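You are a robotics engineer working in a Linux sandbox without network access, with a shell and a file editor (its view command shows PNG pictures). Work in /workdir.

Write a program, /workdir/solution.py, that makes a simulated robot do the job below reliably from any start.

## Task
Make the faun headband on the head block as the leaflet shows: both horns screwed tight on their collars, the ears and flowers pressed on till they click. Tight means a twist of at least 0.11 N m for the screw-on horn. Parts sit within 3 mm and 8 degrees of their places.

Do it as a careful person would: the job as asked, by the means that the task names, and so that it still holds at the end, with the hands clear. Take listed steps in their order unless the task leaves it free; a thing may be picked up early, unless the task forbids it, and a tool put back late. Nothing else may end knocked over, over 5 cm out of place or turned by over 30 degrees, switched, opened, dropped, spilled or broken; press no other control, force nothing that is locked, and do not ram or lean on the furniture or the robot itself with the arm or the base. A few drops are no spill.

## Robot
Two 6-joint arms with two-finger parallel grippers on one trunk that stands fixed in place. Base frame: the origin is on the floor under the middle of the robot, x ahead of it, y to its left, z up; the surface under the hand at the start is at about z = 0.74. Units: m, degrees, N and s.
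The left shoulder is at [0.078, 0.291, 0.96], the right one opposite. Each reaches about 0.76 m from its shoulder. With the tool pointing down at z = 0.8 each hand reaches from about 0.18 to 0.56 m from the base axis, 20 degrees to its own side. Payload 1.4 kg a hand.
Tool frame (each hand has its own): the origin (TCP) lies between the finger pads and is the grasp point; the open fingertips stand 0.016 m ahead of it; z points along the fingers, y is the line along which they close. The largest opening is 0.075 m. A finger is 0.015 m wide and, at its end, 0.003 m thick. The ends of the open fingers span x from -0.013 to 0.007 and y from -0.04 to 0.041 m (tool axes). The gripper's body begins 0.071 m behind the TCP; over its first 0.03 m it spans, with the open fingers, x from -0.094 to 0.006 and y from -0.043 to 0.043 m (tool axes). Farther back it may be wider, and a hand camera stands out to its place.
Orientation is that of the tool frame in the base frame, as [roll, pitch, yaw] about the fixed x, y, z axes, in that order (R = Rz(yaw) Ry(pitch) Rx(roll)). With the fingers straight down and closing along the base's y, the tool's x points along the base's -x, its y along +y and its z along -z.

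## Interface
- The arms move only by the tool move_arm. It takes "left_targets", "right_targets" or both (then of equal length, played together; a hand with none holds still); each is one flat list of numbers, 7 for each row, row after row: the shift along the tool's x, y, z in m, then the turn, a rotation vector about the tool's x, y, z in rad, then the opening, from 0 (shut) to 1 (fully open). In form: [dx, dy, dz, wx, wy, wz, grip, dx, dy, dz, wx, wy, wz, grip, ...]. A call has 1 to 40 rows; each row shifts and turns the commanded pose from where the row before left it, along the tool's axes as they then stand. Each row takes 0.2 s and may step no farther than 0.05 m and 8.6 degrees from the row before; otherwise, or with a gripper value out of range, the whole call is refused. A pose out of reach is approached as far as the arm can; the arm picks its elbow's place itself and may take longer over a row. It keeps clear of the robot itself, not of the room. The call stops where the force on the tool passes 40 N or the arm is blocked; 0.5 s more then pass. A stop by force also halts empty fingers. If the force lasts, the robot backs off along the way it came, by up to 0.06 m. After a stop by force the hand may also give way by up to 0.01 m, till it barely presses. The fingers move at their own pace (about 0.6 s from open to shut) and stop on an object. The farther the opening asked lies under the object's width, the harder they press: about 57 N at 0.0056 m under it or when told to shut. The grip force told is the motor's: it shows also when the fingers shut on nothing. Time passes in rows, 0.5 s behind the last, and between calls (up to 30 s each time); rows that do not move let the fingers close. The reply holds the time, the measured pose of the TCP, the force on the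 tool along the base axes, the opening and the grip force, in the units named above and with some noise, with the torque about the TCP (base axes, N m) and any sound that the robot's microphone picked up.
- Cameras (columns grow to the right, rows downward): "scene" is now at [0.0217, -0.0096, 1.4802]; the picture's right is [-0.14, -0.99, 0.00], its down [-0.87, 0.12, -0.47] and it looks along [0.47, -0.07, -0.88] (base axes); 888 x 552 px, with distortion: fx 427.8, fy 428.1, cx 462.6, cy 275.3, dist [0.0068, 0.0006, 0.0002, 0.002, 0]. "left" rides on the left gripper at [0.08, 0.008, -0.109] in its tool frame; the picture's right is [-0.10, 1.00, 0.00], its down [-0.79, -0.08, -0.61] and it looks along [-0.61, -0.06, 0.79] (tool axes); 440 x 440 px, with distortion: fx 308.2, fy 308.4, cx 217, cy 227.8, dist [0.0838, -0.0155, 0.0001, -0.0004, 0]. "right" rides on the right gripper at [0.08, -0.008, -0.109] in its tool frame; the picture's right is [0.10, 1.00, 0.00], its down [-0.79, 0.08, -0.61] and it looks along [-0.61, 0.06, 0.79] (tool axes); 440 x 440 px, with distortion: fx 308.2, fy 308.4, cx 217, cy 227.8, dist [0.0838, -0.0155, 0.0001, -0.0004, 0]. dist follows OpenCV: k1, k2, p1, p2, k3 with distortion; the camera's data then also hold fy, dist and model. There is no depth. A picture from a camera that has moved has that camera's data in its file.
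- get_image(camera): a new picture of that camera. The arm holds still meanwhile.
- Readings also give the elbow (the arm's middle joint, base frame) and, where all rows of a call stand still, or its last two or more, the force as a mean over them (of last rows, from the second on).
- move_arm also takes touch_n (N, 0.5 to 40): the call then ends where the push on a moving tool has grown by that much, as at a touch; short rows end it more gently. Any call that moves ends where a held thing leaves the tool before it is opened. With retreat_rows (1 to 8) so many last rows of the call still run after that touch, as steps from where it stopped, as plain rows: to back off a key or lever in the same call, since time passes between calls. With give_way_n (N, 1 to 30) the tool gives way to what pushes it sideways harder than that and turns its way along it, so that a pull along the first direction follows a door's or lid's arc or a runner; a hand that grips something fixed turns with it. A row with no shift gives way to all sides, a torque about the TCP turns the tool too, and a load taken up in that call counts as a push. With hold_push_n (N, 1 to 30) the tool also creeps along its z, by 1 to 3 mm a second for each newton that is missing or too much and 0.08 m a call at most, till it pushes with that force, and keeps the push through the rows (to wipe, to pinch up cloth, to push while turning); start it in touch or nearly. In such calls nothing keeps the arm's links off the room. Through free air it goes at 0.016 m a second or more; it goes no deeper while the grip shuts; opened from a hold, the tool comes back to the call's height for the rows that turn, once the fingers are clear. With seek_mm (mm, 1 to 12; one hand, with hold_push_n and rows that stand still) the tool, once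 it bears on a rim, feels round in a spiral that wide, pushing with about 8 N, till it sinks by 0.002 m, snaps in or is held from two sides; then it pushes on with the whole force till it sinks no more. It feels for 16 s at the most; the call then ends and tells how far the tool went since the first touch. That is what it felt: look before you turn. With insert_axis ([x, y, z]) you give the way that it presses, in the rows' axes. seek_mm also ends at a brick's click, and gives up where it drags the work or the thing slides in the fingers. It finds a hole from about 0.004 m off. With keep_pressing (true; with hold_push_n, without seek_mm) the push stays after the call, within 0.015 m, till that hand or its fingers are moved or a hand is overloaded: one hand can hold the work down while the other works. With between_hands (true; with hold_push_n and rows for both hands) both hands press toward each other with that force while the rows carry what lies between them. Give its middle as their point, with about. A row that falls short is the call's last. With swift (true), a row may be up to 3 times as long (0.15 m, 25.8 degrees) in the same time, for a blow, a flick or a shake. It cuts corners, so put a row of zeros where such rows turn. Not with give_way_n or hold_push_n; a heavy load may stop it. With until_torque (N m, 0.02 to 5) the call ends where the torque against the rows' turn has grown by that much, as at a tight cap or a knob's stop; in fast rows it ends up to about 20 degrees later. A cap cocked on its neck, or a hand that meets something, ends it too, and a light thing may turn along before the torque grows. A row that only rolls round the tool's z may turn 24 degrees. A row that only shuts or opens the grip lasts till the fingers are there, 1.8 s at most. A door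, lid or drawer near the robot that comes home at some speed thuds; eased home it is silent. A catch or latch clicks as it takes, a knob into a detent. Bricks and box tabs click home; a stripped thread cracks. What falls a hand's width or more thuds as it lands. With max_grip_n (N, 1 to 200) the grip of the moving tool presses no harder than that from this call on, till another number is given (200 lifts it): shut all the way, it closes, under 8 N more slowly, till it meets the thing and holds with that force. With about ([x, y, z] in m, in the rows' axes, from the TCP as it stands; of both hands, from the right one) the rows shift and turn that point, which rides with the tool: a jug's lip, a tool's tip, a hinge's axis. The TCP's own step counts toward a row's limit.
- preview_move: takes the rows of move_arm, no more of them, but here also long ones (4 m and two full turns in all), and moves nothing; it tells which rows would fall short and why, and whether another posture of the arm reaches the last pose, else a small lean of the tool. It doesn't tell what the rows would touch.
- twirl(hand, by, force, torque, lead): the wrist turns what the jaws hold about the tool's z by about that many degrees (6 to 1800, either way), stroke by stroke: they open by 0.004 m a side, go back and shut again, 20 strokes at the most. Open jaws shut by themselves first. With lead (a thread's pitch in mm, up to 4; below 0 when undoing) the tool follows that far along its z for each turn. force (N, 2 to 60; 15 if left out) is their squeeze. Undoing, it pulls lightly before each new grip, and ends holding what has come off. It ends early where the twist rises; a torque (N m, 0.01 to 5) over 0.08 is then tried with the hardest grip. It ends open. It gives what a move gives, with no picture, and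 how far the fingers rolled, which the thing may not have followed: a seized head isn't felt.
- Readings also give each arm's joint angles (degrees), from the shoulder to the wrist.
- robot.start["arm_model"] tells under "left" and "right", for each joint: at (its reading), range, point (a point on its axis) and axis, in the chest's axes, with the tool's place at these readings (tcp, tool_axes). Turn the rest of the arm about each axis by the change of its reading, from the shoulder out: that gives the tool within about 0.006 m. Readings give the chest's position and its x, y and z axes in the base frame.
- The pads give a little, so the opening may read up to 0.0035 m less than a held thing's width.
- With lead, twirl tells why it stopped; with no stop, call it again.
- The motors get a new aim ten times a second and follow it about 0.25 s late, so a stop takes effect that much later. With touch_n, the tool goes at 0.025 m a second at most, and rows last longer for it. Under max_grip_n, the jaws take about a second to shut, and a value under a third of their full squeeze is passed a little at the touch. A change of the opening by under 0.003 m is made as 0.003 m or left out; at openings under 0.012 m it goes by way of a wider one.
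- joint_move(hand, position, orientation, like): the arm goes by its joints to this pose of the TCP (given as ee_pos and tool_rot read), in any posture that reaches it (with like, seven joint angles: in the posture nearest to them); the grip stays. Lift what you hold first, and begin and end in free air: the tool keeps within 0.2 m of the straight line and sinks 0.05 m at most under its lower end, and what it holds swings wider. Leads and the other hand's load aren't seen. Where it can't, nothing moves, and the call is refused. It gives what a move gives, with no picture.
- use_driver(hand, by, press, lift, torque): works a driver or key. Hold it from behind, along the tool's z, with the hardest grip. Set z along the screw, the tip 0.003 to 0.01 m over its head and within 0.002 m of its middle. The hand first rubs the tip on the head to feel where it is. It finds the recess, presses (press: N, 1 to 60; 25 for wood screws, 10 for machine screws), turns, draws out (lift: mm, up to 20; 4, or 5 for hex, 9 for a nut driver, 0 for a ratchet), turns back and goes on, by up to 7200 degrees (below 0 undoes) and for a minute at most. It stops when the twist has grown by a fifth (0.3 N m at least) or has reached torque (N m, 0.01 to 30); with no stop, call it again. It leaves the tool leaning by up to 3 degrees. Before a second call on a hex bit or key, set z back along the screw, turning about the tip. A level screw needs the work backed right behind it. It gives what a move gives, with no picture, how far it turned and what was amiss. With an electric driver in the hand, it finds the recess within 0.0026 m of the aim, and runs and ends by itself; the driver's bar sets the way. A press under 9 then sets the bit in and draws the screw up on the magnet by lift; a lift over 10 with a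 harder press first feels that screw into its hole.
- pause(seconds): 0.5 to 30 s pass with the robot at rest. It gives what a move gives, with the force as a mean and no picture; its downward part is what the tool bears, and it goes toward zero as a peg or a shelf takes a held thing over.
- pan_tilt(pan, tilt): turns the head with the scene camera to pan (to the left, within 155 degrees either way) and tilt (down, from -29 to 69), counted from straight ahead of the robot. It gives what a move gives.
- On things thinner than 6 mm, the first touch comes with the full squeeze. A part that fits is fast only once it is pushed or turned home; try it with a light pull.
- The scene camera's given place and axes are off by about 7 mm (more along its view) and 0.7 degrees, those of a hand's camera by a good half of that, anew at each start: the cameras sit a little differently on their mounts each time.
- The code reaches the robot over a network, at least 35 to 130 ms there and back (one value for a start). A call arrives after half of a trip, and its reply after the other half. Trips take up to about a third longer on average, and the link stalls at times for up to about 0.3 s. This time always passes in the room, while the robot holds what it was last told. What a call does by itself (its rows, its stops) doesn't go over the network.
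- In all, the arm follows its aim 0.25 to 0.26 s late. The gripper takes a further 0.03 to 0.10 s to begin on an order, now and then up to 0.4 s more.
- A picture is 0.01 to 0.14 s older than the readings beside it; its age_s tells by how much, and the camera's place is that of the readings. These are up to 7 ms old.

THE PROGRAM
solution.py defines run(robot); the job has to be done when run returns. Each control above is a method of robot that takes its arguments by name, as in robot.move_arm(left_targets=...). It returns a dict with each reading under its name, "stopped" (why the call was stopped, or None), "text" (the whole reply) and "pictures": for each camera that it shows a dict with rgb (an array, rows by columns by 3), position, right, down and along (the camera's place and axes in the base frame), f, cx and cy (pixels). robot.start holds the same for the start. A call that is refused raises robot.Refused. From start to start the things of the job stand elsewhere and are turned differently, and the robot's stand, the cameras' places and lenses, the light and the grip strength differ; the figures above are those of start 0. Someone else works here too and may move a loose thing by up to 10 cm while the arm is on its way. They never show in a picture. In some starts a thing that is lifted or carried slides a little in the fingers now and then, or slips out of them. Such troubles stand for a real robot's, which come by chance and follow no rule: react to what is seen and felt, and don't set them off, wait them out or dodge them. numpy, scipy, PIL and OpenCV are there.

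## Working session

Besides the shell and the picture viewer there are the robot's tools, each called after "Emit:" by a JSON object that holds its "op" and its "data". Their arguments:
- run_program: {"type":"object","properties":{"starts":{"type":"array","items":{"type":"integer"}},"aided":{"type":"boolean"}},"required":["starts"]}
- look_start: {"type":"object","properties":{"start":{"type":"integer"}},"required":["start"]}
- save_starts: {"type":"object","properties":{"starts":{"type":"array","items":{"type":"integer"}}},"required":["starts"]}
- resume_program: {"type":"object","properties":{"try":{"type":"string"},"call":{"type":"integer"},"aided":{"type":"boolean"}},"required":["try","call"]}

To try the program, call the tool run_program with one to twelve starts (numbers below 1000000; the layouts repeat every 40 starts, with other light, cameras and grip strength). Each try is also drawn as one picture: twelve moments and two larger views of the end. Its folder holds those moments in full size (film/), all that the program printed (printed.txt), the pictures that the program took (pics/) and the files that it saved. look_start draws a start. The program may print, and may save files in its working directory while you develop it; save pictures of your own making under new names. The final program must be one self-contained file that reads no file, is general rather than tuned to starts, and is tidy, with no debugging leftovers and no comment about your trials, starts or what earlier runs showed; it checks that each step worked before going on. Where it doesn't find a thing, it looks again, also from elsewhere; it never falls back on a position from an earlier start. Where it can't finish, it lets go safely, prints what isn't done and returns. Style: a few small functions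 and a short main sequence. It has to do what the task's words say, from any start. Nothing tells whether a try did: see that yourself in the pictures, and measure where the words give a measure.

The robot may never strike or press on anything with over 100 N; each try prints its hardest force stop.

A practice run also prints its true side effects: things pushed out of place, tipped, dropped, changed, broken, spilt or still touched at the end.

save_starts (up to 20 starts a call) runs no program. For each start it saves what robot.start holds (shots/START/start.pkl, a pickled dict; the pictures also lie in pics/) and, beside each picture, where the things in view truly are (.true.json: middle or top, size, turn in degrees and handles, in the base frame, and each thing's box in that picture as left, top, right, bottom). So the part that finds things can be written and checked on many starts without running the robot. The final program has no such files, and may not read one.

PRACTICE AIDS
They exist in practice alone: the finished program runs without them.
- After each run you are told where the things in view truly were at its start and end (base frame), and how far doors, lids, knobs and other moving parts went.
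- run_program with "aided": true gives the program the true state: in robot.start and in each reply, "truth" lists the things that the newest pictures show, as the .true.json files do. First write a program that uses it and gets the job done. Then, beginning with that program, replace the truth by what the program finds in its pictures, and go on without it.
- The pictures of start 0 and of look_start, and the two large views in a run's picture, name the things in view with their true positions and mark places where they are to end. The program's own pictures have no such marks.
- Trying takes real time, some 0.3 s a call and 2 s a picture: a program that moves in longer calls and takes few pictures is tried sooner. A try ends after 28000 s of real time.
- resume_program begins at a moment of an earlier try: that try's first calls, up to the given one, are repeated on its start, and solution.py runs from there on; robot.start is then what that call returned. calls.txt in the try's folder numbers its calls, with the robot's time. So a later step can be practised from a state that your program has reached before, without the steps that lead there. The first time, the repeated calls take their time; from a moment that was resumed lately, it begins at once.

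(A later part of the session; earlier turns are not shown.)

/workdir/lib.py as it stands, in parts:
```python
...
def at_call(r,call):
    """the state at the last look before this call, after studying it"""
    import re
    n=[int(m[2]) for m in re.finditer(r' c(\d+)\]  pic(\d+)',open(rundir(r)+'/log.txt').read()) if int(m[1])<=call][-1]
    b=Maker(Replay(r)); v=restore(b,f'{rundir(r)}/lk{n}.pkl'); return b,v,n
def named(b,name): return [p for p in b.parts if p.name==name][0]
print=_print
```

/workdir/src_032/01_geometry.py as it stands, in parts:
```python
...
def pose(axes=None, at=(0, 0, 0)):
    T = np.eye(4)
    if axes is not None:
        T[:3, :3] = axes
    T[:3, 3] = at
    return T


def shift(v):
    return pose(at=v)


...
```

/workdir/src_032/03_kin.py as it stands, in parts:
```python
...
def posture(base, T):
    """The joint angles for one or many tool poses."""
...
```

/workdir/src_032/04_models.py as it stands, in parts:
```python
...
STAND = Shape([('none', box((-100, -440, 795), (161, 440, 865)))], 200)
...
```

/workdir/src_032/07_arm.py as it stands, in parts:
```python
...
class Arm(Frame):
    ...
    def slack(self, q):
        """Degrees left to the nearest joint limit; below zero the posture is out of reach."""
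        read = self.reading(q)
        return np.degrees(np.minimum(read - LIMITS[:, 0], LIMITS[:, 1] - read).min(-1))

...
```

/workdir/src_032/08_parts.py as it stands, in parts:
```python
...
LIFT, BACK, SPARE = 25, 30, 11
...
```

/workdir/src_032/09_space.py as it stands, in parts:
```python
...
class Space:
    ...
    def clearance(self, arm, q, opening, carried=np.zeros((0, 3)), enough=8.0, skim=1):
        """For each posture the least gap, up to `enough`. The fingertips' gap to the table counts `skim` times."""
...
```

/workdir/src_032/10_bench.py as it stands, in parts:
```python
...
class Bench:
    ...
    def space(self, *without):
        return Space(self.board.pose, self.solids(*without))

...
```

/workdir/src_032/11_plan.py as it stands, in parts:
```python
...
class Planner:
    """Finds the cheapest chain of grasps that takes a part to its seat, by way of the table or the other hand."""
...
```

```bash
cd /workdir && cat src/07_arm.py && cat lib.py && cat w6.py
```

```text
# ---------------------------------------------------------------- one arm

FULL_OPENING, PAD, PALM = 75.0, np.array([0.5, 0, 7.0]), np.array([-11, 0, -96.0])
STIFFNESS = 1000 * np.array([68, 68, 68, 9, 9, 9.0])
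# How far a joint lags its command: friction, friction under load, sag under load, local friction, local rest.
LAG = np.radians([(0.48, 0.31, 0.36, 0.62, 0.75, 0.8), (0, 0.72, 0.55, 0.4, 0.3, 0), [-0.12] * 6, [0] * 6, [0] * 6]).T
LAG_DOUBT = np.diag(np.radians([0.13, 0.15, 0.12, 0.1, 0.14]) ** 2)
# How far a joint may be off its reading: constant, two waves, flex under load, two kinds of play, local rest.
SKEW = np.radians(np.outer([2.2, 1.5, 1.5, 0.6, 0.2, 0.1, 0.13], np.ones(6)))
USUAL = np.radians([0, 35, 90, 30, 0, 0])
OUT_OF_REACH = 'out of reach'
JOINT_SETS = np.array(list(itertools.product((0, 1), repeat=6)))


class Arm(Frame):
    """An arm as a frame at its tool. Joint angles are true ones; only `read` and `aim` are the motors'."""

    def __init__(self, robot, belief, side):
        self.robot, self.name, self.sign = robot, side, 1 if side == 'left' else -1
        joints = robot.start['arm_model'][side]['point']
        self.base = 1000 * (np.r_[joints[0][:2], joints[1][2]] + robot.start['chest position'])
        super().__init__(belief, None, np.zeros(SKEW.shape), np.diag(SKEW.ravel() ** 2))
        self.other, self.heading, self.grip, self.heard = None, np.zeros(6), 1.0, ''
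        self.lag, self.lag_doubt = LAG, LAG_DOUBT
        self.read = self.angles(robot.start)
        self.take_readings(robot.start)
        self.aim, self.aim_known = chain(self.base, self.read)[0], False
        self.camera = Camera(belief, self, inverse(self.aim) @ camera_pose(robot.start['pictures'][side]), spread(0.3, 3), side)

    def angles(self, reply):
        """The joint readings, refined by the finer reading of the tool's position."""
        flip = -self.sign
        q = np.radians(np.delete(reply[self.name + '_joint angles'], 2) - (0, 0, 0, 0, 90, 0)) * (flip, 1, 1, 1, flip, flip)
        at = chain(self.base, q)[0][:3, 3]
        J = jacobian(self.base, q, at)[3:]
        return q + J.T @ np.linalg.solve(J @ J.T + 150 ** 2 * np.eye(3), 1000 * np.array(reply[self.name + '_ee_pos']) - at)

    def take_readings(self, reply):
        before, self.read = self.read, self.angles(reply)
        travel = np.degrees(self.read - before)
        self.heading = np.clip(self.heading + travel * 8, -1, 1)
        self.opening, self.torque = 1000 * max(reply[self.name + '_width'], 0), reply[self.name + '_wrist_torque']
        self.shape = hand_shape(round(self.opening * 4) / 4)
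        kept = np.ones(SKEW.shape)
        kept[-1] = np.exp(-np.linalg.norm(travel) / 25)
        self.state, fading = self.state * kept, np.r_[1, 1, 1, kept[-1, :2]]
        self.lag, self.lag_doubt = self.lag * fading, LAG_DOUBT + (self.lag_doubt - LAG_DOUBT) * np.outer(fading, fading)
        slope = np.eye(kept.size, len(self.belief.cov), self.span.start) * kept.reshape(-1, 1)
        self.belief.restate(self.span, slope, np.diag((SKEW ** 2 * (1 - kept ** 2)).ravel()))
        self.terms = self.skew_terms(self.read, self.heading)
        self.correct(self.state, np.zeros(SKEW.size))

    def skew_terms(self, read, heading):
        loads, away = load(self.base, read), read - USUAL
        borne = np.tanh(loads / 0.1)
        return np.array([np.ones(6), np.sin(away), np.cos(away) - 1, loads, borne, heading * (1 - abs(borne)), np.ones(6)])

    def correct(self, state, step):
        self.state = state + step.reshape(SKEW.shape)
        self.q = self.read + (self.state * self.terms).sum(0)
        self.tool, self.joints, _ = chain(self.base, self.q)

    @property
    def pose(self):
        return self.tool

    @property
    def clicked(self):
        return 'snap' in self.heard or 'click' in self.heard

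    def slope(self):
        J = np.kron(np.eye(2), self.tool[:3, :3].T) @ jacobian(self.base, self.q, self.tool[:3, 3])
        slope = np.zeros((6, len(self.belief.cov)))
        slope[:, self.span] = (J[:, None] * self.terms).reshape(6, -1)
        return slope

    def links(self, q):
        across, joints = spin(2, q[0])[:, 1], chain(self.base, q)[1]
        return [(shape, pose(np.c_[np.cross(across, unit(b - a)), across, unit(b - a)], a))
                for shape, a, b in zip(LINKS, joints[1:], joints[2:])]

    def solids(self, postures):
        return [solid for q in postures for solid in [(self.shape, chain(self.base, q)[0]), *self.links(q)]]

    def lag_terms(self, read, heading):
        loads = load(self.base, read)
        return np.array([heading, heading * abs(loads), loads, heading, np.ones(6)]).T

    def learn_lag(self, aim, heading, degrees):
        """Takes in how far the joints that were led on have stayed behind their aim, as known within so many degrees."""
        terms = self.lag_terms(self.read, heading) * (abs(heading[:, None]) > 0.95)
        miss, doubt = aim - self.read - (self.lag * terms).sum(1), self.lag_doubt + LAG_DOUBT * (0, 0, 0, 0.1, 0.1)
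        shared = (doubt * terms[:, None]).sum(2)
        gain = shared / ((shared * terms).sum(1) + np.radians(degrees) ** 2 + (miss / 5) ** 2)[:, None]
        self.lag, self.lag_doubt = self.lag + gain * miss[:, None], doubt - gain[..., None] * shared[:, None]

    def command(self, q, heading=np.zeros(6), effort=0):
        """The aim that takes joints which move in these directions to q, and has them exert these torques there."""
        read = q
        for _ in range(3):
            read = q - (self.state * self.skew_terms(read, np.where(heading, heading, self.heading))).sum(0)
        return read + (self.lag * self.lag_terms(read, heading)).sum(1) + effort / STIFFNESS

    def effort(self, q, point, force):
        """The joint torques for a force at a point of the tool."""
        return jacobian(self.base, q, apply(chain(self.base, q)[0], point))[3:].T @ force

    def call(self, control, **arguments):
        reply = control(**arguments)
        self.heard += ' '.join(line for line in reply['text'].lower().splitlines() if line.startswith('heard'))
        for arm in (self, self.other):
            arm.take_readings(reply)
        return reply

    def take_aim(self):
        """Commands the present pose, since steps from a command that is not quite known go astray."""
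        here = chain(self.base, self.read)[0]
        with suppress(self.robot.Refused):
            self.call(self.robot.joint_move, hand=self.name, position=(here[:3, 3] / 1000).tolist(),
                      orientation=Rotation.from_matrix(here[:3, :3]).as_euler('xyz', degrees=True).tolist())
            self.aim, self.aim_known = here, True

    def play(self, rows, **options):
        """Plays rows, and tells what cut them short, if anything."""
        reply = self.call(self.robot.move_arm, **{self.name + '_targets': np.ravel(rows).tolist()}, **options)
        hitch = reply['stopped'] or OUT_OF_REACH * (OUT_OF_REACH in reply['text'])
        for arm in (self, self.other) if hitch else ():
            arm.aim, arm.aim_known = chain(arm.base, arm.read)[0], False
            arm.take_aim()
        return hitch

    def send(self, aims):
        rows = []
        for aim in aims:
            last = posture(self.base, self.aim)
            jump = to_twist(inverse(self.aim) @ chain(self.base, aim)[0])
            count = int(max(np.linalg.norm(jump[:3]) / 0.14, np.linalg.norm(jump[3:]) / 45)) + 1
            for T in chain(self.base, np.linspace(last, aim, count + 1)[1:])[0]:
                step, self.aim = to_twist(inverse(self.aim) @ T), T
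                rows.append([*step[3:] / 1000, *step[:3], self.grip])
        for k in range(0, len(rows), 40):
            hitch = self.play(rows[k:k + 40])
            if hitch == OUT_OF_REACH:
                return
            if hitch:
                raise Trouble(f'the {self.name} arm was {hitch}')

    def leading(self, steps, point, forces):
        """The aims that lead each joint by its friction through these postures, and the directions at the end."""
        headings = np.tanh(np.degrees(np.diff(steps, axis=0)) / 0.03)
        return [self.command(q, way, self.effort(q, point, force)) for q, way, force in zip(steps[1:], headings, forces)], headings[-1]

    def follow(self, path, pace=1.0, force=np.zeros(3)):
        """Moves through these postures with soft start and stop."""
        path = np.vstack([self.q, path])
        tools = chain(self.base, path)[0]
        jumps = [to_twist(inverse(a) @ b) for a, b in zip(tools, tools[1:])]
        done = np.cumsum([0] + [max(np.linalg.norm(j[:3]) / 0.12, np.linalg.norm(j[3:]) / 35, 1e-6) / pace for j in jumps])
        speed = np.convolve(np.ones(int(done[-1]) + 1), np.ones(3))
        marks = np.r_[0, np.cumsum(speed)] * done[-1] / speed.sum()
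        steps = np.array([np.interp(marks, done, joint) for joint in path.T]).T
        aims, heading = self.leading(steps, PAD, itertools.repeat(force))
        self.send([*aims, aims[-1], self.command(path[-1])])
        if not force.any():
            self.learn_lag(aims[-1], heading, 0.13)

    def line(self, target, pace=0.3):
        """Moves the tool straight to a pose."""
        if not self.aim_known:
            self.take_aim()
        way = to_twist(inverse(self.pose) @ target)
        path = posture(self.base, np.array([self.pose @ from_twist(way * share) for share in np.linspace(0.2, 1, 5)]))
        if self.slack(path).min() < -8:
            raise Trouble(f'the {self.name} arm cannot reach that far')
        self.follow(path, pace)

    def reading(self, q):
        """Roughly what the motors read in a posture."""
        return q - self.state[0] - self.state[1] * np.sin(q - USUAL) - self.state[2] * (np.cos(q - USUAL) - 1)

    def slack(self, q):
        """Degrees left to the nearest joint limit; below zero the posture is out of reach."""
        read = self.reading(q)
        return np.degrees(np.minimum(read - LIMITS[:, 0], LIMITS[:, 1] - read).min(-1))

    def spine(self, q):
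        """Points along the arm, from its foot to the middle of the hand, where the robot itself takes them to be."""
        tools, joints, _ = chain(self.base, self.reading(q))
        limbs = [np.linspace(joints[:, k], joints[:, k + 1], 6, axis=1) for k in (1, 2)]
        return np.concatenate([joints[:, :1] - 50 * Z, *limbs, joints[:, 4:], apply(tools, [PALM])], 1)

    def room(self, q, opening):
        """How far the robot takes the hand to be from its stand and from its own upper arm."""
        balls = apply(chain(self.base, self.reading(q))[0], hand_balls(opening))
        far = np.linalg.norm(balls - balls.clip(STAND.points[0], STAND.points[-1]), axis=-1)
        bulky = HAND_BALLS[:, 4] == 0
        far[:, bulky] = np.minimum(far[:, bulky], distances(balls[:, bulky], self.spine(q)[:, :7]).min(-1) - 42)
        return (far - HAND_BALLS[:, 3]).min(-1)

    def settle(self, target, point, mm=(0.6, 0.6, 1.2), degrees=1.8, tries=6):
        """Nudges as few joints as possible against their friction till a point of the tool is in its place."""
        scale = 1 / np.sqrt(np.diag(spread(degrees, mm)))
        for _ in range(tries):
            at = apply(self.pose, point)
            miss = scale * np.r_[to_twist(target @ inverse(self.pose))[:3], apply(target, point) - at]
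            if abs(miss).max() < 1:
                return True
            J = scale[:, None] * jacobian(self.base, self.q, at) * JOINT_SETS[:, None]
            moves = np.linalg.solve(J.mT @ J + 300 * np.eye(6), J.mT @ miss[:, None])
            left = (((J @ moves)[..., 0] - miss) ** 2).sum(1) + (J ** 2).sum((1, 2)) * np.radians(0.1) ** 2
            move, before = moves[1:][left[1:].argmin(), :, 0], self.read
            heading = np.sign(move)
            push = self.command(self.q + move, heading)
            self.send([push] * 3 + [self.command(self.q + move)])
            stuck = (self.read - before) * heading < np.minimum(0.3 * abs(move), 0.001)
            self.learn_lag(push + np.radians(0.2) * heading * stuck, heading, 0.07)
        return False

    def push(self, point, force, rows=8, travel=np.zeros(3), stir=0):
        """Builds up a force at a point of the tool through the joints' springs, and lets go again.

        Meanwhile the tool may travel a little and stir along a rosette, so that a hole finds its pin; then the force comes late.
        """
        shares, count = np.r_[np.linspace(0, 1, rows), 1][:, None], np.arange(rows + 1)
        rosette = spin(2, 0.17 * count)[..., 0] * np.sin(0.8 * count)[:, None]
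        shifts = shares * travel + stir * rosette * (4 * shares * (1 - shares)) ** 0.5
        steps = posture(self.base, np.array([shift(by) @ self.pose for by in shifts]))
        self.send(self.leading(steps, point, force * shares[1:] ** (6 if stir else 2.5))[0])
        effort = self.effort(self.q, point, force)
        q = np.linspace(steps[-1], self.q - 0.12 * effort / STIFFNESS, 4)
        self.send([self.command(q[k], effort=effort * (3 - k) / 3) for k in (1, 2, 3)])

    def fingers(self, opening, force=40):
        before, self.grip = self.grip, float(np.clip(opening / FULL_OPENING, 0, 1))
        if self.grip != before:
            self.play([0.0] * 6 + [self.grip], max_grip_n=force)
import glob,pickle,sys,time,os
exec(''.join(open(f).read() for f in sorted(glob.glob('/workdir/src/*.py')))+open('/workdir/devtail.py').read())
DEV.out='/workdir/v'
def rundir(r): return sorted(glob.glob('/workdir/runs/%s*'%r),key=len)[0]
def records(r):
    f=open(rundir(r)+'/rec.pkl','rb'); out=[]
    while True:
        try: out.append(pickle.load(f))
        except EOFError: return out
class Replay:
    Refused=RuntimeError
    def __init__(s,r,first=0): s.rec=records(r); s.start=s.rec[0]; s.k=first
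    def __getattr__(s,name):
        def f(**kw):
            s.k+=1; n,k,r=s.rec[s.k]; assert n==name,(s.k,n,name); return r
        return f
def at_call(r,call):
    """the state at the last look before this call, after studying it"""
    import re
    n=[int(m[2]) for m in re.finditer(r' c(\d+)\]  pic(\d+)',open(rundir(r)+'/log.txt').read()) if int(m[1])<=call][-1]
    b=Maker(Replay(r)); v=restore(b,f'{rundir(r)}/lk{n}.pkl'); return b,v,n
def named(b,name): return [p for p in b.parts if p.name==name][0]
print=_print
from lib import *
import re
for run in sys.argv[1:]:
    b=Maker(Replay(run)); last=None; sh=[]
    for l in open(rundir(run)+'/log.txt'):
        if m:=re.search(r'\]  pic(\d+)',l): n=int(m[1]); line=l
        if 'TWIST' in l: print('T' if 'True' in l else 'F',end=' ')
        if m:=re.search(r'HAS_ARRIVED (\w+ horn) (\w+) \[(.*?)\]',l):
            name=m[1]; v=restore(b,f'{rundir(run)}/lk{n}.pkl'); h=named(b,name); o=list(map(float,m[3].split()))
            if name!=last: print('\n',run,name,n); last=name; cnt=0
            ts=[t for t in DEV.truth if 'horn' in t['name'] and np.linalg.norm(1000*np.array(t['centre'])-h.centre)<40]; cnt+=1
            ty=round((ts[0]['yaw']+90+180)%360-180) if ts else 0
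            if cnt<19: print(f'{ty}:{(o[2]-ty+180)%360-180:.0f}z{o[5]}'+('('+'v'.join(sh)+')' if sh else ''),end=' ')
            sh=[]
```

```bash
cd /workdir && cat src/08_parts.py
```

```text
# ---------------------------------------------------------------- the parts and how they may be held

LIFT, BACK, SPARE = 25, 30, 11
NEVER = np.inf
Grasps = namedtuple('Grasps', 'tools widths risks fitting')


def pinches(at, closings, width, risk=0.0, fitting=0.0):
    """Tool poses in a part's frame that pinch it at a point, coming from all sides, with the cost of using them."""
    found = []
    for y in unit(closings):
        z = unit(np.cross(y, np.cross(y, Z if abs(y[2]) < 0.99 else X)))
        for degrees in range(0, 360, 15):
            T = pose(np.c_[np.cross(y, z), y, z], at) @ turn(Y, degrees) @ shift(-PAD)
            found.append((T, width, risk, fitting))
    return found


def touches(at):
    """Tool poses that rest the lowest corner of the shut fingertips on a point."""
    tips = box((-4.9, -2.4, 12.6), (7.1, 2.4, 12.6))
    for yaw, tilt, roll in itertools.product(range(0, 360, 15), (15, 30, 45, 55), range(-90, 91, 30)):
        T = downward(yaw, tilt, roll)
        corners = apply(T, tips)
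        yield shift(at - corners[corners[:, 2] < corners[:, 2].min() + 0.5].mean(0)) @ T, 0, tilt / 10, 0


def all_round(step):
    return spin(2, np.radians(range(0, 360, step)))[..., 0]


class Kind:
    """What parts of one sort share. `downs` are the directions that may face the table, the usual ones first."""

    def __init__(self, shape, downs, grasps, turns=False, squeeze=30, steady=1, proud=0.0, top=None):
        self.shape, self.downs, self.steady, self.blunders = shape, unit(downs), steady, []
        self.turns, self.squeeze, self.proud, self.top = turns, squeeze, proud, top
        self.grasps = self.unhindered(grasps)

    def unhindered(self, grasps):
        """The grasps in whose way the part itself does not stand."""
        grasps, tree = Grasps(*map(np.array, zip(*grasps))), cKDTree(self.shape.skin)
        for back, spare, least in ((0, 3, -1), (15, SPARE, 1.5), (BACK, SPARE, 1.5)):
            balls = apply(grasps.tools, hand_balls(grasps.widths + spare * (grasps.widths > 0)) - back * Z)
            free = (tree.query(balls, distance_upper_bound=50)[0] - HAND_BALLS[:, 3]).min(1) > least
            grasps = Grasps(*(column[free] for column in grasps))
        return grasps

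    @cached_property
    def askew(self):
        """Slanted and shallow grasps, for a part that lies awkwardly."""
        skews = [(shift(PAD - back * Z) @ from_twist([*np.radians([x, 0, z]), 0, 0, 0]) @ shift(-PAD), x, (z / 10) ** 2 + back / 2)
                 for x, z in lattice((26, 39), 13) for back in (0, 3.5) if np.hypot(x, z) < 40]
        return self.unhindered((tool @ skew, width, risk + more + (slant * width / 130) ** 2, 0)
                               for tool, width, risk, _ in zip(*self.grasps) for skew, slant, more in skews)

    @cached_property
    def crowding(self):
        """For each two grasps, the cost of two hands using them at once."""
        balls, radii = np.float32(apply(self.grasps.tools, hand_balls(self.grasps.widths + SPARE / 2))), np.float32(HAND_BALLS[:, 3])
        pads, palms = apply(self.grasps.tools, PAD), apply(self.grasps.tools, PALM)
        opposed = np.tril((distances(pads, pads) > 8) & (distances(palms, palms) > 160))
        gaps, squares = np.zeros((len(balls), len(balls))), (balls ** 2).sum(-1)
        for k, own in enumerate(balls):
            facing = np.flatnonzero(opposed[k])
            far = np.sqrt((squares[facing, :, None] + squares[k] - 2 * balls[facing] @ own.T).clip(0))
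            gaps[k, facing] = gaps[facing, k] = ((far - radii).min(2) - radii).min(1)
        return np.where(gaps > 2, 16 / gaps.clip(2), NEVER)

    def resembles(self, other):
        return self.top == other.top if self.top else self is other

    def blunders_near(self, T):
        """How often a closer look has shown no such part at this place."""
        return sum(np.linalg.norm(apply(T, self.shape.centre) - at) < 15 for at in self.blunders)

    def lying(self, down, at, step=15):
        """Poses in which the part rests with its middle over a point of a surface."""
        T = pose(Rotation.align_vectors([-Z], [down])[0].as_matrix()) @ shift(-self.shape.centre)
        T = shift(-Z * apply(T, self.shape.points)[:, 2].min()) @ T
        yaws = [0] if self.turns and abs(down[2]) > 0.99 else range(0, 360, step)
        return [shift(at) @ turn(Z, yaw) @ T for yaw in yaws]


def tilted(*degrees):
    return [(np.sin(a), 0, -np.cos(a)) for a in np.radians(degrees)]


def band_kind():
    grasps = [g for at in (STUD, STUD * MIRROR) for g in pinches(at + 10 * Z, all_round(20), 6)]
    return Kind(BAND, tilted(0, 90, -68), grasps, squeeze=57)


def horn_kind():
    waist = all_round(30) @ spin(1, np.radians(22)).T
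    grasps = pinches(14 * Z, all_round(15), 32) + pinches((6.5, 0, 40), waist, 25, 3, NEVER)
    return Kind(HORN, [-Z, *(all_round(45) + 0.18 * Z)], grasps, proud=THREAD)


def ear_kind(side):
    middle, across = apply(LEAF, 25 * Z) * (1, side, 1), LEAF[:3, 1] * (1, side, 1)
    grasps = pinches(11 * Z, [X, -X], 17) + pinches(middle, [X, -X], 11, 1, 4)
    for high in (0, 2 * X, -2 * X, 4 * X, -4 * X):
        risk = np.linalg.norm(high) ** 2 / 5
        grasps += pinches(high + middle, [across, -across], 37, risk, 4)
        grasps += pinches(high + 11 * Z - side * 1.5 * Y, [Z, -Z], 22, risk / 2, NEVER)
    return Kind(ear_shape(side), [(x, 0.12 * side, 0) for x in (-1, 1)], grasps, steady=2, proud=2, top=22.1)


def flower_kind(colour, bloom, heart=None):
    grasps = pinches(19 * Z, all_round(15), 27) + pinches(4 * Z, all_round(30), 13, 1, NEVER)
    return Kind(flower_shape(bloom, colour, heart), tilted(0, 63, 90, 137, 180), grasps,
                turns=True, steady=3, proud=2, top=bloom[-1][1])


class Part(Frame):
    """A part, and its seat in the frame of what it is fitted to.

    `stem` is the height of the pin that it goes on, `found` tells how surely it has been made out,
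    `down` is the side that it was found lying on, and `tried` lists tool poses that are better not used again.
    """

    def __init__(self, host, noun, kind, seat, stem):
        super().__init__(host.belief, None, np.eye(4), spread(0, 0), kind.shape)
        self.host, self.noun, self.kind, self.seat, self.stem = host, noun, kind, shift(seat), stem
        self.found, self.down, self.pinched, self.tried, self.presses, self.done = 0, -Z, np.zeros(3), [], 0, False

    @property
    def name(self):
        return ('', 'left ', 'right ')[int(np.sign(self.seat[1, 3]))] + self.noun

    @property
    def offset(self):
        return inverse(self.host.pose @ self.seat) @ self.pose

    @property
    def on_pin(self):
        axis, at = self.offset[:3, 2:].T
        return np.linalg.norm(at[:2]) < 2.5 and at[2] < (self.stem + self.kind.proud) / 2 and angle(axis, Z) < 8

    def overlaps(self, shape, T):
        mine, its = apply(self.pose, [self.shape.centre, *self.shape.centres]), apply(T, [shape.centre, *shape.centres])
        return distances(mine, its).min() < 11

    def go_with(self, arm, tool):
        """Notes that a hand has shut on the part with this grasp."""
        self.ride_on(arm)
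        self.pinched = apply(tool, PAD)
        self.state = shift(-Y * apply(self.state, self.pinched)) @ self.state
        self.loosen(3, 1)

    def slide(self, times=1):
        """Allows for the part having slid in the fingers. The pinched point stays midway between them, and near the pads."""
        self.loosen(times * np.array([3, 5, 3]), times * np.array([2, 0.5, 2]), self.pinched)
        for k, play in enumerate((7, 0, 7)):
            along, miss = self.state[k, :3], (PAD - apply(self.state, self.pinched))[k]
            if abs(miss) >= play:
                slope = np.r_[np.cross(self.pinched, along), along] @ self.slope_from(self.parent)
                self.belief.measure(slope, miss, 1 + play / 2)


def kit(head):
    """The parts in the order of the leaflet."""
    rim = [g for risk, z in enumerate((7.5, 9, 10.5)) for g in pinches(z * Z, all_round(15), 40, risk ** 2)]
    collar, horn = Kind(COLLAR, tilted(0, 22), rim, turns=True), horn_kind()
    pink, daisy = flower_kind('pink', ROSE), flower_kind('white', DAISY, 'gold')
    band, steps = Part(head, 'headband', band_kind(), REST * Z, 30), []
    for noun, kinds, seat, stem in [('collar', [collar] * 2, STUD, 19.5), ('horn', [horn] * 2, STUD + COLLAR_THICK * Z, 9.4),
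                                    ('ear', [ear_kind(1), ear_kind(-1)], EAR_PEG, 11),
                                    ('pink rose', [pink] * 2, VINE[2], 8.2), ('daisy', [daisy] * 2, VINE[1], 8.2)]:
        steps += [(noun, kinds[0], seat, stem), (noun, kinds[1], seat * MIRROR, stem)]
    steps += [('sunflower', flower_kind('yellow', DAISY, 'root'), CROWN, 8.2),
              ('red rose', flower_kind('red', ROSE), VINE[0], 8.2)]
    return [band] + [Part(band, *step) for step in steps]
```

```bash
cd /workdir && export OMP_NUM_THREADS=1 && grep -n "no hand reaches" runs/032_start25/log.txt | head -2 && cat > g1.py <<'E'
from lib import *
b,v,n=at_call(sys.argv[1],int(sys.argv[2])); p=named(b,sys.argv[3])
print(p.centre,p.pose[:3,2],b.board.pose[:3,3], STAND.points[[0,-1]], [a.base for a in b.arms])
for gs in (p.kind.grasps,p.kind.askew):
  P=Planner(b,p,gs); tools=p.pose@gs.tools
  for arm in b.arms:
    q=posture(arm.base,tools); sl=arm.slack(q); ok=np.flatnonzero(sl>-5)
    rows=[]
    for g in ok:
        r=[]
        for up,back,spare in ((0,0,SPARE),(0,12,SPARE),(0,BACK,SPARE),(LIFT,0,3)):
            qq=posture(arm.base,shift(up*Z)@tools[g]@shift(-back*Z))[None]
            room=arm.room; 
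            rm=arm.room(qq,np.array([gs.widths[g]+spare]))[0]
            arm.room=lambda q,o:np.full(len(q),99.)
            c=P.space.clearance(arm,qq,gs.widths[g]+spare,enough=20,skim=5)[0]; del arm.room
            r.append((arm.slack(qq)[0],c,rm))
        r=np.array(r); rows.append((min(r[:,0].min()-2,r[:,1:].min()),g,r))
    rows.sort(key=lambda x:-x[0])
    print(arm.name,len(ok))
    for m,g,r in rows[:4]: print(round(m,1),gs.widths[g],tools[g][:3,2],tools[g][:3,0],r.T.round(0).tolist())
E
python g1.py 032_start25 $(grep "no hand reaches" runs/032_start25/log.txt | head -1 | sed 's/.* c\([0-9]*\)\].*/\1/') sunflower
```

```text
728:[2363.3 c995] PRINT sunflower: no hand reaches it ['first_grasp', 'touch']
732:[2393.7 c1000] PRINT sunflower: no hand reaches it ['first_grasp', 'touch']
[218.2   59.96 755.62] [-0.97  0.26  0.02] [367.25  18.65 750.84] [[-100. -440.  795.]
 [ 161.  440.  865.]] [array([ 60. , 300. , 960.2]), array([  60. , -300. ,  960.2])]
left 136
-16.0 27 [-0.03 -0.03 -1.  ] [-0.97  0.26  0.02] [[47.0, 47.0, 48.0, 48.0], [-14.0, -15.0, -9.0, -11.0], [-16.0, -4.0, 14.0, 9.0]]
-18.0 27 [-0.34 -0.2  -0.92] [-0.91  0.32  0.27] [[53.0, 53.0, 49.0, 51.0], [-10.0, -17.0, -15.0, -18.0], [1.0, 13.0, 30.0, 23.0]]
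-18.9 27 [-0.15  0.51 -0.85] [-0.96  0.13  0.25] [[21.0, 18.0, 14.0, 17.0], [-19.0, -3.0, -19.0, -18.0], [-18.0, -8.0, 7.0, 7.0]]
-19.3 13 [-0.39  0.52 -0.76] [-0.89 -0.    0.46] [[5.0, 2.0, -3.0, 2.0], [-19.0, -19.0, -15.0, -18.0], [19.0, 27.0, 40.0, 32.0]]
right 147
-10.2 13 [-0.39  0.52 -0.76] [ 0.89  0.   -0.46] [[7.0, 6.0, 3.0, 7.0], [-7.0, -9.0, -10.0, -7.0], [-6.0, -1.0, 6.0, -6.0]]
-11.4 27 [-0.51  0.1  -0.86] [ 0.82 -0.24 -0.52] [[14.0, 13.0, 11.0, 14.0], [-10.0, -9.0, -8.0, -11.0], [-10.0, -2.0, 15.0, 4.0]]
-14.7 27 [-0.03 -0.03 -1.  ] [-0.97  0.26  0.02] [[40.0, 40.0, 40.0, 40.0], [-14.0, -15.0, -9.0, -11.0], [-10.0, 2.0, 20.0, 15.0]]
-16.7 27 [-0.45  0.32 -0.83] [ 0.86 -0.11 -0.5 ] [[12.0, 10.0, 9.0, 12.0], [-17.0, -11.0, -7.0, -5.0], [-15.0, -11.0, 3.0, -2.0]]
left 6823
-8.8 27 [ 0.04  0.22 -0.97] [-0.59  0.79  0.15] [[47.0, 44.0, 40.0, 42.0], [-9.0, -7.0, -2.0, -5.0], [-7.0, 5.0, 9.0, 10.0]]
-9.0 27 [-0.03 -0.03 -1.  ] [-0.91 -0.41  0.04] [[40.0, 41.0, 42.0, 42.0], [-9.0, -9.0, -3.0, -5.0], [-8.0, 4.0, 22.0, 17.0]]
-9.1 27 [-0.03 -0.25 -0.97] [-0.98 -0.19  0.08] [[33.0, 33.0, 33.0, 34.0], [-9.0, -7.0, -4.0, -4.0], [-9.0, 3.0, 20.0, 16.0]]
-9.5 27 [ 0.1   0.46 -0.88] [-0.6   0.74  0.31] [[31.0, 29.0, 25.0, 27.0], [-6.0, -8.0, -10.0, -6.0], [-6.0, 3.0, 1.0, 4.0]]
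right 7285
-3.2 27 [-0.09 -0.28 -0.96] [-0.9  -0.38  0.2 ] [[18.0, 16.0, 11.0, 15.0], [-0.0, 3.0, -3.0, -1.0], [-3.0, 8.0, 26.0, 22.0]]
-8.1 27 [ 0.1   0.46 -0.88] [-0.76  0.61  0.22] [[15.0, 15.0, 16.0, 15.0], [-8.0, -7.0, -3.0, -8.0], [2.0, 1.0, -1.0, 2.0]]
-8.8 27 [ 0.04  0.22 -0.97] [-0.59  0.79  0.15] [[1.0, 1.0, 2.0, 1.0], [-9.0, -7.0, -2.0, -5.0], [1.0, 0.0, -0.0, 0.0]]
-9.5 27 [ 0.1   0.46 -0.88] [-0.6   0.74  0.31] [[2.0, 2.0, 2.0, 2.0], [-6.0, -8.0, -10.0, -6.0], [-4.0, -5.0, -7.0, -4.0]]
```

```bash
cd /workdir && cat src/10_bench.py
```

```text
# ---------------------------------------------------------------- looking and getting about

GAZES = np.array([downward(yaw, tilt, roll) for yaw in range(-120, 121, 15) for tilt in range(-30, 61, 15)
                  for roll in (-35, 0, 35)])


class Bench:
    """Both arms, the cameras and all that is known of the things in front of them."""

    def __init__(self, robot):
        self.robot, self.belief = robot, Belief()
        self.arms = [Arm(robot, self.belief, side) for side in ('left', 'right')]
        self.arms[0].other, self.arms[1].other = self.arms[::-1]
        self.scene = Camera(self.belief, None, np.eye(4), spread(0.6, 7), 'scene')
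        self.board = Frame(self.belief, None, shift((430, 0, 749)), spread(0, 0), BOARD)
        self.head = Frame(self.belief, self.board, np.eye(4), spread((0.05, 0.05, 0.3), (0.3, 0.3, 0.1)), HEAD)
        self.leaflet = Frame(self.belief, self.board, shift(500 * X), spread(0, 0), LEAFLET)
        self.parts = kit(self.head)
        self.band = self.parts[0]

    def solids(self, *without):
        things = [self.board, self.head, self.leaflet, *self.arms, *(part for part in self.parts if part.found)]
        links = [link for arm in self.arms if arm not in without for link in arm.links(arm.q)]
        fixed = [(STAND, np.eye(4)), (NEIGHBOURS, self.board.pose)]
        return [(thing.shape, thing.pose) for thing in things if thing not in without] + links + fixed

    def space(self, *without):
        return Space(self.board.pose, self.solids(*without))

    def held(self, arm):
        return next((part for part in self.parts if part.parent is arm), None)

    def idle(self):
        return [arm for arm in self.arms if not self.held(arm)]

    def go(self, arm, target, opening=None):
        """Takes the tool to a pose by a clear way, with the other arm parked unless it holds something."""
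        if arm.other in self.idle():
            self.park(arm.other)
        part = self.held(arm)
        carried = apply(part.state, part.shape.skin[::len(part.shape.skin) // 150 + 1]) if part else np.zeros((0, 3))
        space = self.space(arm, part)
        if opening is not None and space.clearance(arm, arm.q[None], opening)[0] > 5:
            arm.fingers(opening)
        arm.follow(space.route(arm, posture(arm.base, target), carried), 0.7 if part else 1.0)
        arm.aim_known = False
        if np.linalg.norm((arm.pose - target)[:3, 3]) > 25:
            raise Trouble(f'the {arm.name} arm fell short')
        if opening is not None:
            arm.fingers(opening)

    def park(self, arm):
        goal = np.radians([55 * arm.sign, 0, 90, 75, 0, 0])
        if abs(goal - arm.q).max() > 0.1:
            arm.follow(self.space(arm).route(arm, goal, np.zeros((0, 3))))

    def picture(self, camera):
        return self.robot.get_image(camera=camera.name)['pictures'][camera.name]

    def look(self, camera):
        return self.study(View(self.picture(camera), camera))

    def look_with_both(self):
        return [self.look(arm.camera) for arm in self.arms]

    def study(self, view):
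        """Fits all that a picture shows. The view's `shares` tell how well each thing was met."""
        view.balance(self.solids())
        near = [part for part in self.parts if part.found and (view.camera is self.scene or np.linalg.norm(part.centre - view.eye) < 400)]
        for thing in [self.head, self.board, *sorted(near, key=lambda part: part.parent is self.board)]:
            if thing.parent is self.board and thing is not self.head:
                thing.loosen(1, 0.3)
                self.bed(thing)
            if (share := self.fit(view, thing)) is not None:
                view.shares[thing] = share
        return view

    def fit(self, view, thing):
        """Fits one thing. The head block, the band and a held part count as moved only if that fits clearly better."""
        held, others = thing.parent in self.arms and view.camera is thing.parent.camera, self.solids(thing)
        if held or self.head in (thing, thing.parent):
            least = 0.75 if held else 0.65
            share = view.fit(thing, others, least)
            if share is None or share >= least:
                return share
            states, cov, least = self.belief.states(), self.belief.cov.copy(), max(share + 0.08 * held, 0.5)
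            (thing.slide if held else self.jostle)(1.5)
            if (moved := view.fit(thing, others, least) or 0) >= least or share < 0.5:
                return moved
            self.belief.cov = cov
            self.belief.correct(states, np.zeros(len(cov)))
        return view.fit(thing, others)

    def jostle(self, times=1):
        """Allows for the head block having given way to a touch, and the band within the play of its rests."""
        self.head.loosen(*times * np.array([(0.03, 0.03, 0.4), (0.3, 0.3, 0.02)]), np.zeros(3))
        if self.band.parent is self.head:
            self.band.loosen(*times * np.array([(0.4, 1.5, 0.5), (0.4, 0.4, 0.3)]), np.zeros(3))
            for k, play in ((0, 0.015), (2, 0.01), (3, 0.7), (4, 1.5), (5, 0.8)):
                self.belief.measure(self.band.slope_from(self.head)[k], -to_twist(self.band.offset)[k], play)

    def bed(self, part):
        """Uses the fact that a part lying about touches the board or the table."""
        points = apply(part.state, part.shape.skin)
        heights = points[:, 2] + BOARD_THICK * (abs(points[:, :2]) > BOARD_HALF).any(1)
        k, up = heights.argmin(), part.state[2, :3]
        slope = np.r_[np.cross(part.shape.skin[k], up), up] @ part.slope_from(self.board)
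        if abs(heights[k]) < 3:
            self.belief.measure(slope, -heights[k], 0.6)

    def viewpoint(self, arm, target, known=(), distance=(190, 240, 300, 370, 450), subject=None, busy=()):
        """The cheapest tool pose with a free sight of a point, from another side than the `known` eyes.

        It leaves room for the other arm to take the `busy` postures.
        """
        tools = np.concatenate([shift(target) @ GAZES @ shift(-apply(arm.camera.state, (0, -0.2 * far, far))) for far in distance])
        q = posture(arm.base, tools)
        tools, q = tools[arm.slack(q) > 8], q[arm.slack(q) > 8]
        for other in busy:
            roomy = distances(arm.spine(q), arm.other.spine(other[None])).min((1, 2)) > 175
            tools, q = tools[roomy], q[roomy]
        rays = apply(tools, arm.camera.state[:3, 3]) - target
        cost = np.linalg.norm(rays, axis=1) / 40 + np.linalg.norm(q - arm.q, axis=1)
        cost -= 6 * unit(rays)[:, 2] * (target[2] < self.board.pose[2, 3] + 50)
        for eye in known:
            cost += 10 * (unit(rays) @ unit(eye - target)) ** 4
        space = Space(self.board.pose, self.solids(*self.idle()) + arm.other.solids(busy))
        solids = self.solids(*self.idle(), subject)
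        for k in np.argsort(cost):
            eye, sight = target + rays[k], np.r_[np.eye(3), -np.eye(3)] * 6 - rays[k]
            if space.clearance(arm, q[k:k + 1], FULL_OPENING, enough=25)[0] >= 25:
                first = np.min([shape.hit(apply(inverse(T), eye), sight @ T[:3, :3])[0] for shape, T in solids], axis=0)
                if (first > 0.93).sum() >= 5:
                    return cost[k], tools[k]
        return NEVER, None

    def peer(self, target, known=(), arms=None, **options):
        """Looks at a point with the hand that suits best, or with the head if no hand has a free sight."""
        choices = [(*self.viewpoint(arm, target, known, **options), arm) for arm in arms or self.idle()]
        cost, tool, arm = min(choices, key=lambda choice: choice[0], default=(NEVER, None, None))
        if cost == NEVER:
            return self.look(self.scene)
        with suppress(Trouble):
            self.go(arm, tool, FULL_OPENING)
        return self.look(arm.camera)

    def find_board(self):
        """Finds the head block, and with it the board, in the head camera's picture."""
        for tilt in (56, 48, 64):
            self.robot.pan_tilt(pan=0, tilt=tilt)
            picture = self.picture(self.scene)
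            self.scene.state = camera_pose(picture)
            view, height, shifts = View(picture, self.scene), TABLE + BOARD_THICK + 90, lattice((60, 60, 0), 3)
            ahead, finds = (abs(view.plane(height)[..., :2] - (450, 0)) < 300).all(-1), []
            for pixel in view.blobs(['head'], ahead, 50, 4):
                at = view.at_height(pixel, height) - 90 * Z
                scores = view.match(HEAD, [shift(at)], shifts, np.zeros_like(ahead))[0]
                finds.append(Find(scores.max(), None, shift(at + shifts[scores.argmax()])))
            for find in best(finds, 4):
                self.board.put(None, find.pose, (0.1, 0.1, 1.5), (8, 8, 2))
                view.balance(self.solids())
                if all((view.fit(thing, self.solids(thing)) or 0) >= 0.5 for thing in (self.head, self.board)):
                    return view
        raise Trouble('the head block is not in sight')

    def find_leaflet(self, view):
        """Finds the leaflet behind the board. If it is not made out, it counts as standing right at the board's edge."""
        def fit_from(at, least=NEVER):
            self.leaflet.put(self.board, self.board.pose @ shift(at) @ turn(Y, 27), (0.1, 1, 2.5), (8, 8, 0.5))
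            return view.fit(self.leaflet, self.solids(self.leaflet), least) or 0
        if fit_from(max(lattice((30, 60, 0), 15) + (200, 0, -BOARD_THICK), key=fit_from), 0.5) < 0.5:
            fit_from((165, 0, -BOARD_THICK))

    def find_parts(self, view):
        """Searches a picture for the parts whose places are not known: first the band, which may hide others."""
        for parts in ([self.band], self.parts):
            views, finds = [view.keep(self.solids())], []
            for kind in dict.fromkeys(part.kind for part in parts if not part.found):
                rough = [best(guesses(views, kind, at, 0.7 * kind.shape.radius + 5), 2) for at in leads(views[0], self.board.pose, kind)]
                finds += [refine(views, self.board.pose, find) for find in best(sum(rough, []), 8)]
            self.adopt([find._replace(score=find.score - 0.2 * find.kind.blunders_near(find.pose)) for find in finds])

    def adopt(self, finds):
        """Gives the best finds to the parts that are missing, one to a place. Twins get the seats on their sides."""
        for score, kind, T in best(finds, len(finds)):
            part = next((part for part in self.parts if part.kind is kind and not part.found), None)
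            rivals = [other for other in self.parts if other.found and other.overlaps(kind.shape, T)]
            if part and score > max([CONVINCING, *(other.found for other in rivals)]):
                for other in rivals:
                    other.found = 0
                part.found, part.shape, part.down = score, kind.shape, -T[2, :3]
                part.put(self.board, T, 3, 2.5)
        for a, b in itertools.combinations([part for part in self.parts if part.found and part.parent is self.board], 2):
            if a.kind is b.kind and (a.centre - b.centre)[1] * a.seat[1, 3] < 0:
                a.seat, b.seat = b.seat, a.seat

    def inspect(self, part):
        """Finds out from two sides where a loose part lies, and whether it is not rather one that looks alike."""
        at, views = part.centre, []
        for _ in range(2):
            views.append(self.peer(at, [view.eye for view in views], subject=part).keep(self.solids(part)))
        kinds = dict.fromkeys(other.kind for other in self.parts if not other.done and other.kind.resembles(part.kind))
        rough = [find for kind in kinds for find in guesses(views, kind, ground(self.board.pose, at), 15 + kind.shape.radius / 5)]
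        find, = best([refine(views, self.board.pose, find) for find in [Find(0, part.kind, part.pose), *rough]], 1)
        part.found = 0
        if find.score > 2 * CONVINCING:
            min((other for other in self.parts if other.kind is find.kind and not other.done), key=lambda other: other.found).found = 0
        self.adopt([find])
        if not part.found:
            part.kind.blunders.append(at)
            raise Trouble('it is not where it was')

    def search(self, part):
        """Looks for a part with the head, then with the hands, and last among what has been taken for other parts."""
        for arm in self.arms:
            self.park(arm)
        view = self.look(self.scene)
        for other in self.parts:
            if other.parent is self.board and view.denies(other):
                other.found = 0
        self.find_parts(view)
        for x, y in ((130, 0), (60, 130), (60, -130), (-150, 0), (100, 330), (100, -330), (-120, 300), (-120, -300)):
            if not part.found:
                self.find_parts(self.peer(apply(self.board.pose, (x, y, 15)), distance=(300, 370)))
        for other in sorted(self.parts, key=lambda other: not other.kind.resembles(part.kind)):
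            if not part.found and other.found and other.parent is self.board:
                with suppress(Trouble):
                    self.inspect(other)
        if not part.found:
            raise Trouble('it is nowhere to be seen')

    def calibrate(self, arm):
        """Learns where the camera sits on the hand, then how far the joints are off, from views of the board."""
        for opening in (15, FULL_OPENING):
            arm.fingers(opening)
            View(self.picture(arm.camera), arm.camera).fit(arm, [])
        eyes = []
        for x, y, distance in ((0, 0, 400), (0, 60, 360), (0, 0, 300), (-60, 300, 300), (60, 220, 300), (0, 40, 260), (0, 0, 260)):
            target = apply(self.board.pose, (x, y * arm.sign, 170 if y < 100 else 30))
            eyes.append(self.peer(target, eyes[-2:], [arm], distance=[distance]).eye)

    def survey(self):
        for arm in self.arms:
            arm.take_aim()
            arm.follow([np.r_[arm.q[0], np.radians([0, 90, 75]), arm.q[4:]]])
            self.park(arm)
        view = self.find_board()
        self.find_leaflet(view)
        self.find_parts(view)
        for arm in self.arms:
            self.calibrate(arm)
        nouns = [part.noun for part in self.parts]
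        self.parts.sort(key=lambda part: (nouns.index(part.noun), -part.seat[1, 3]))
```

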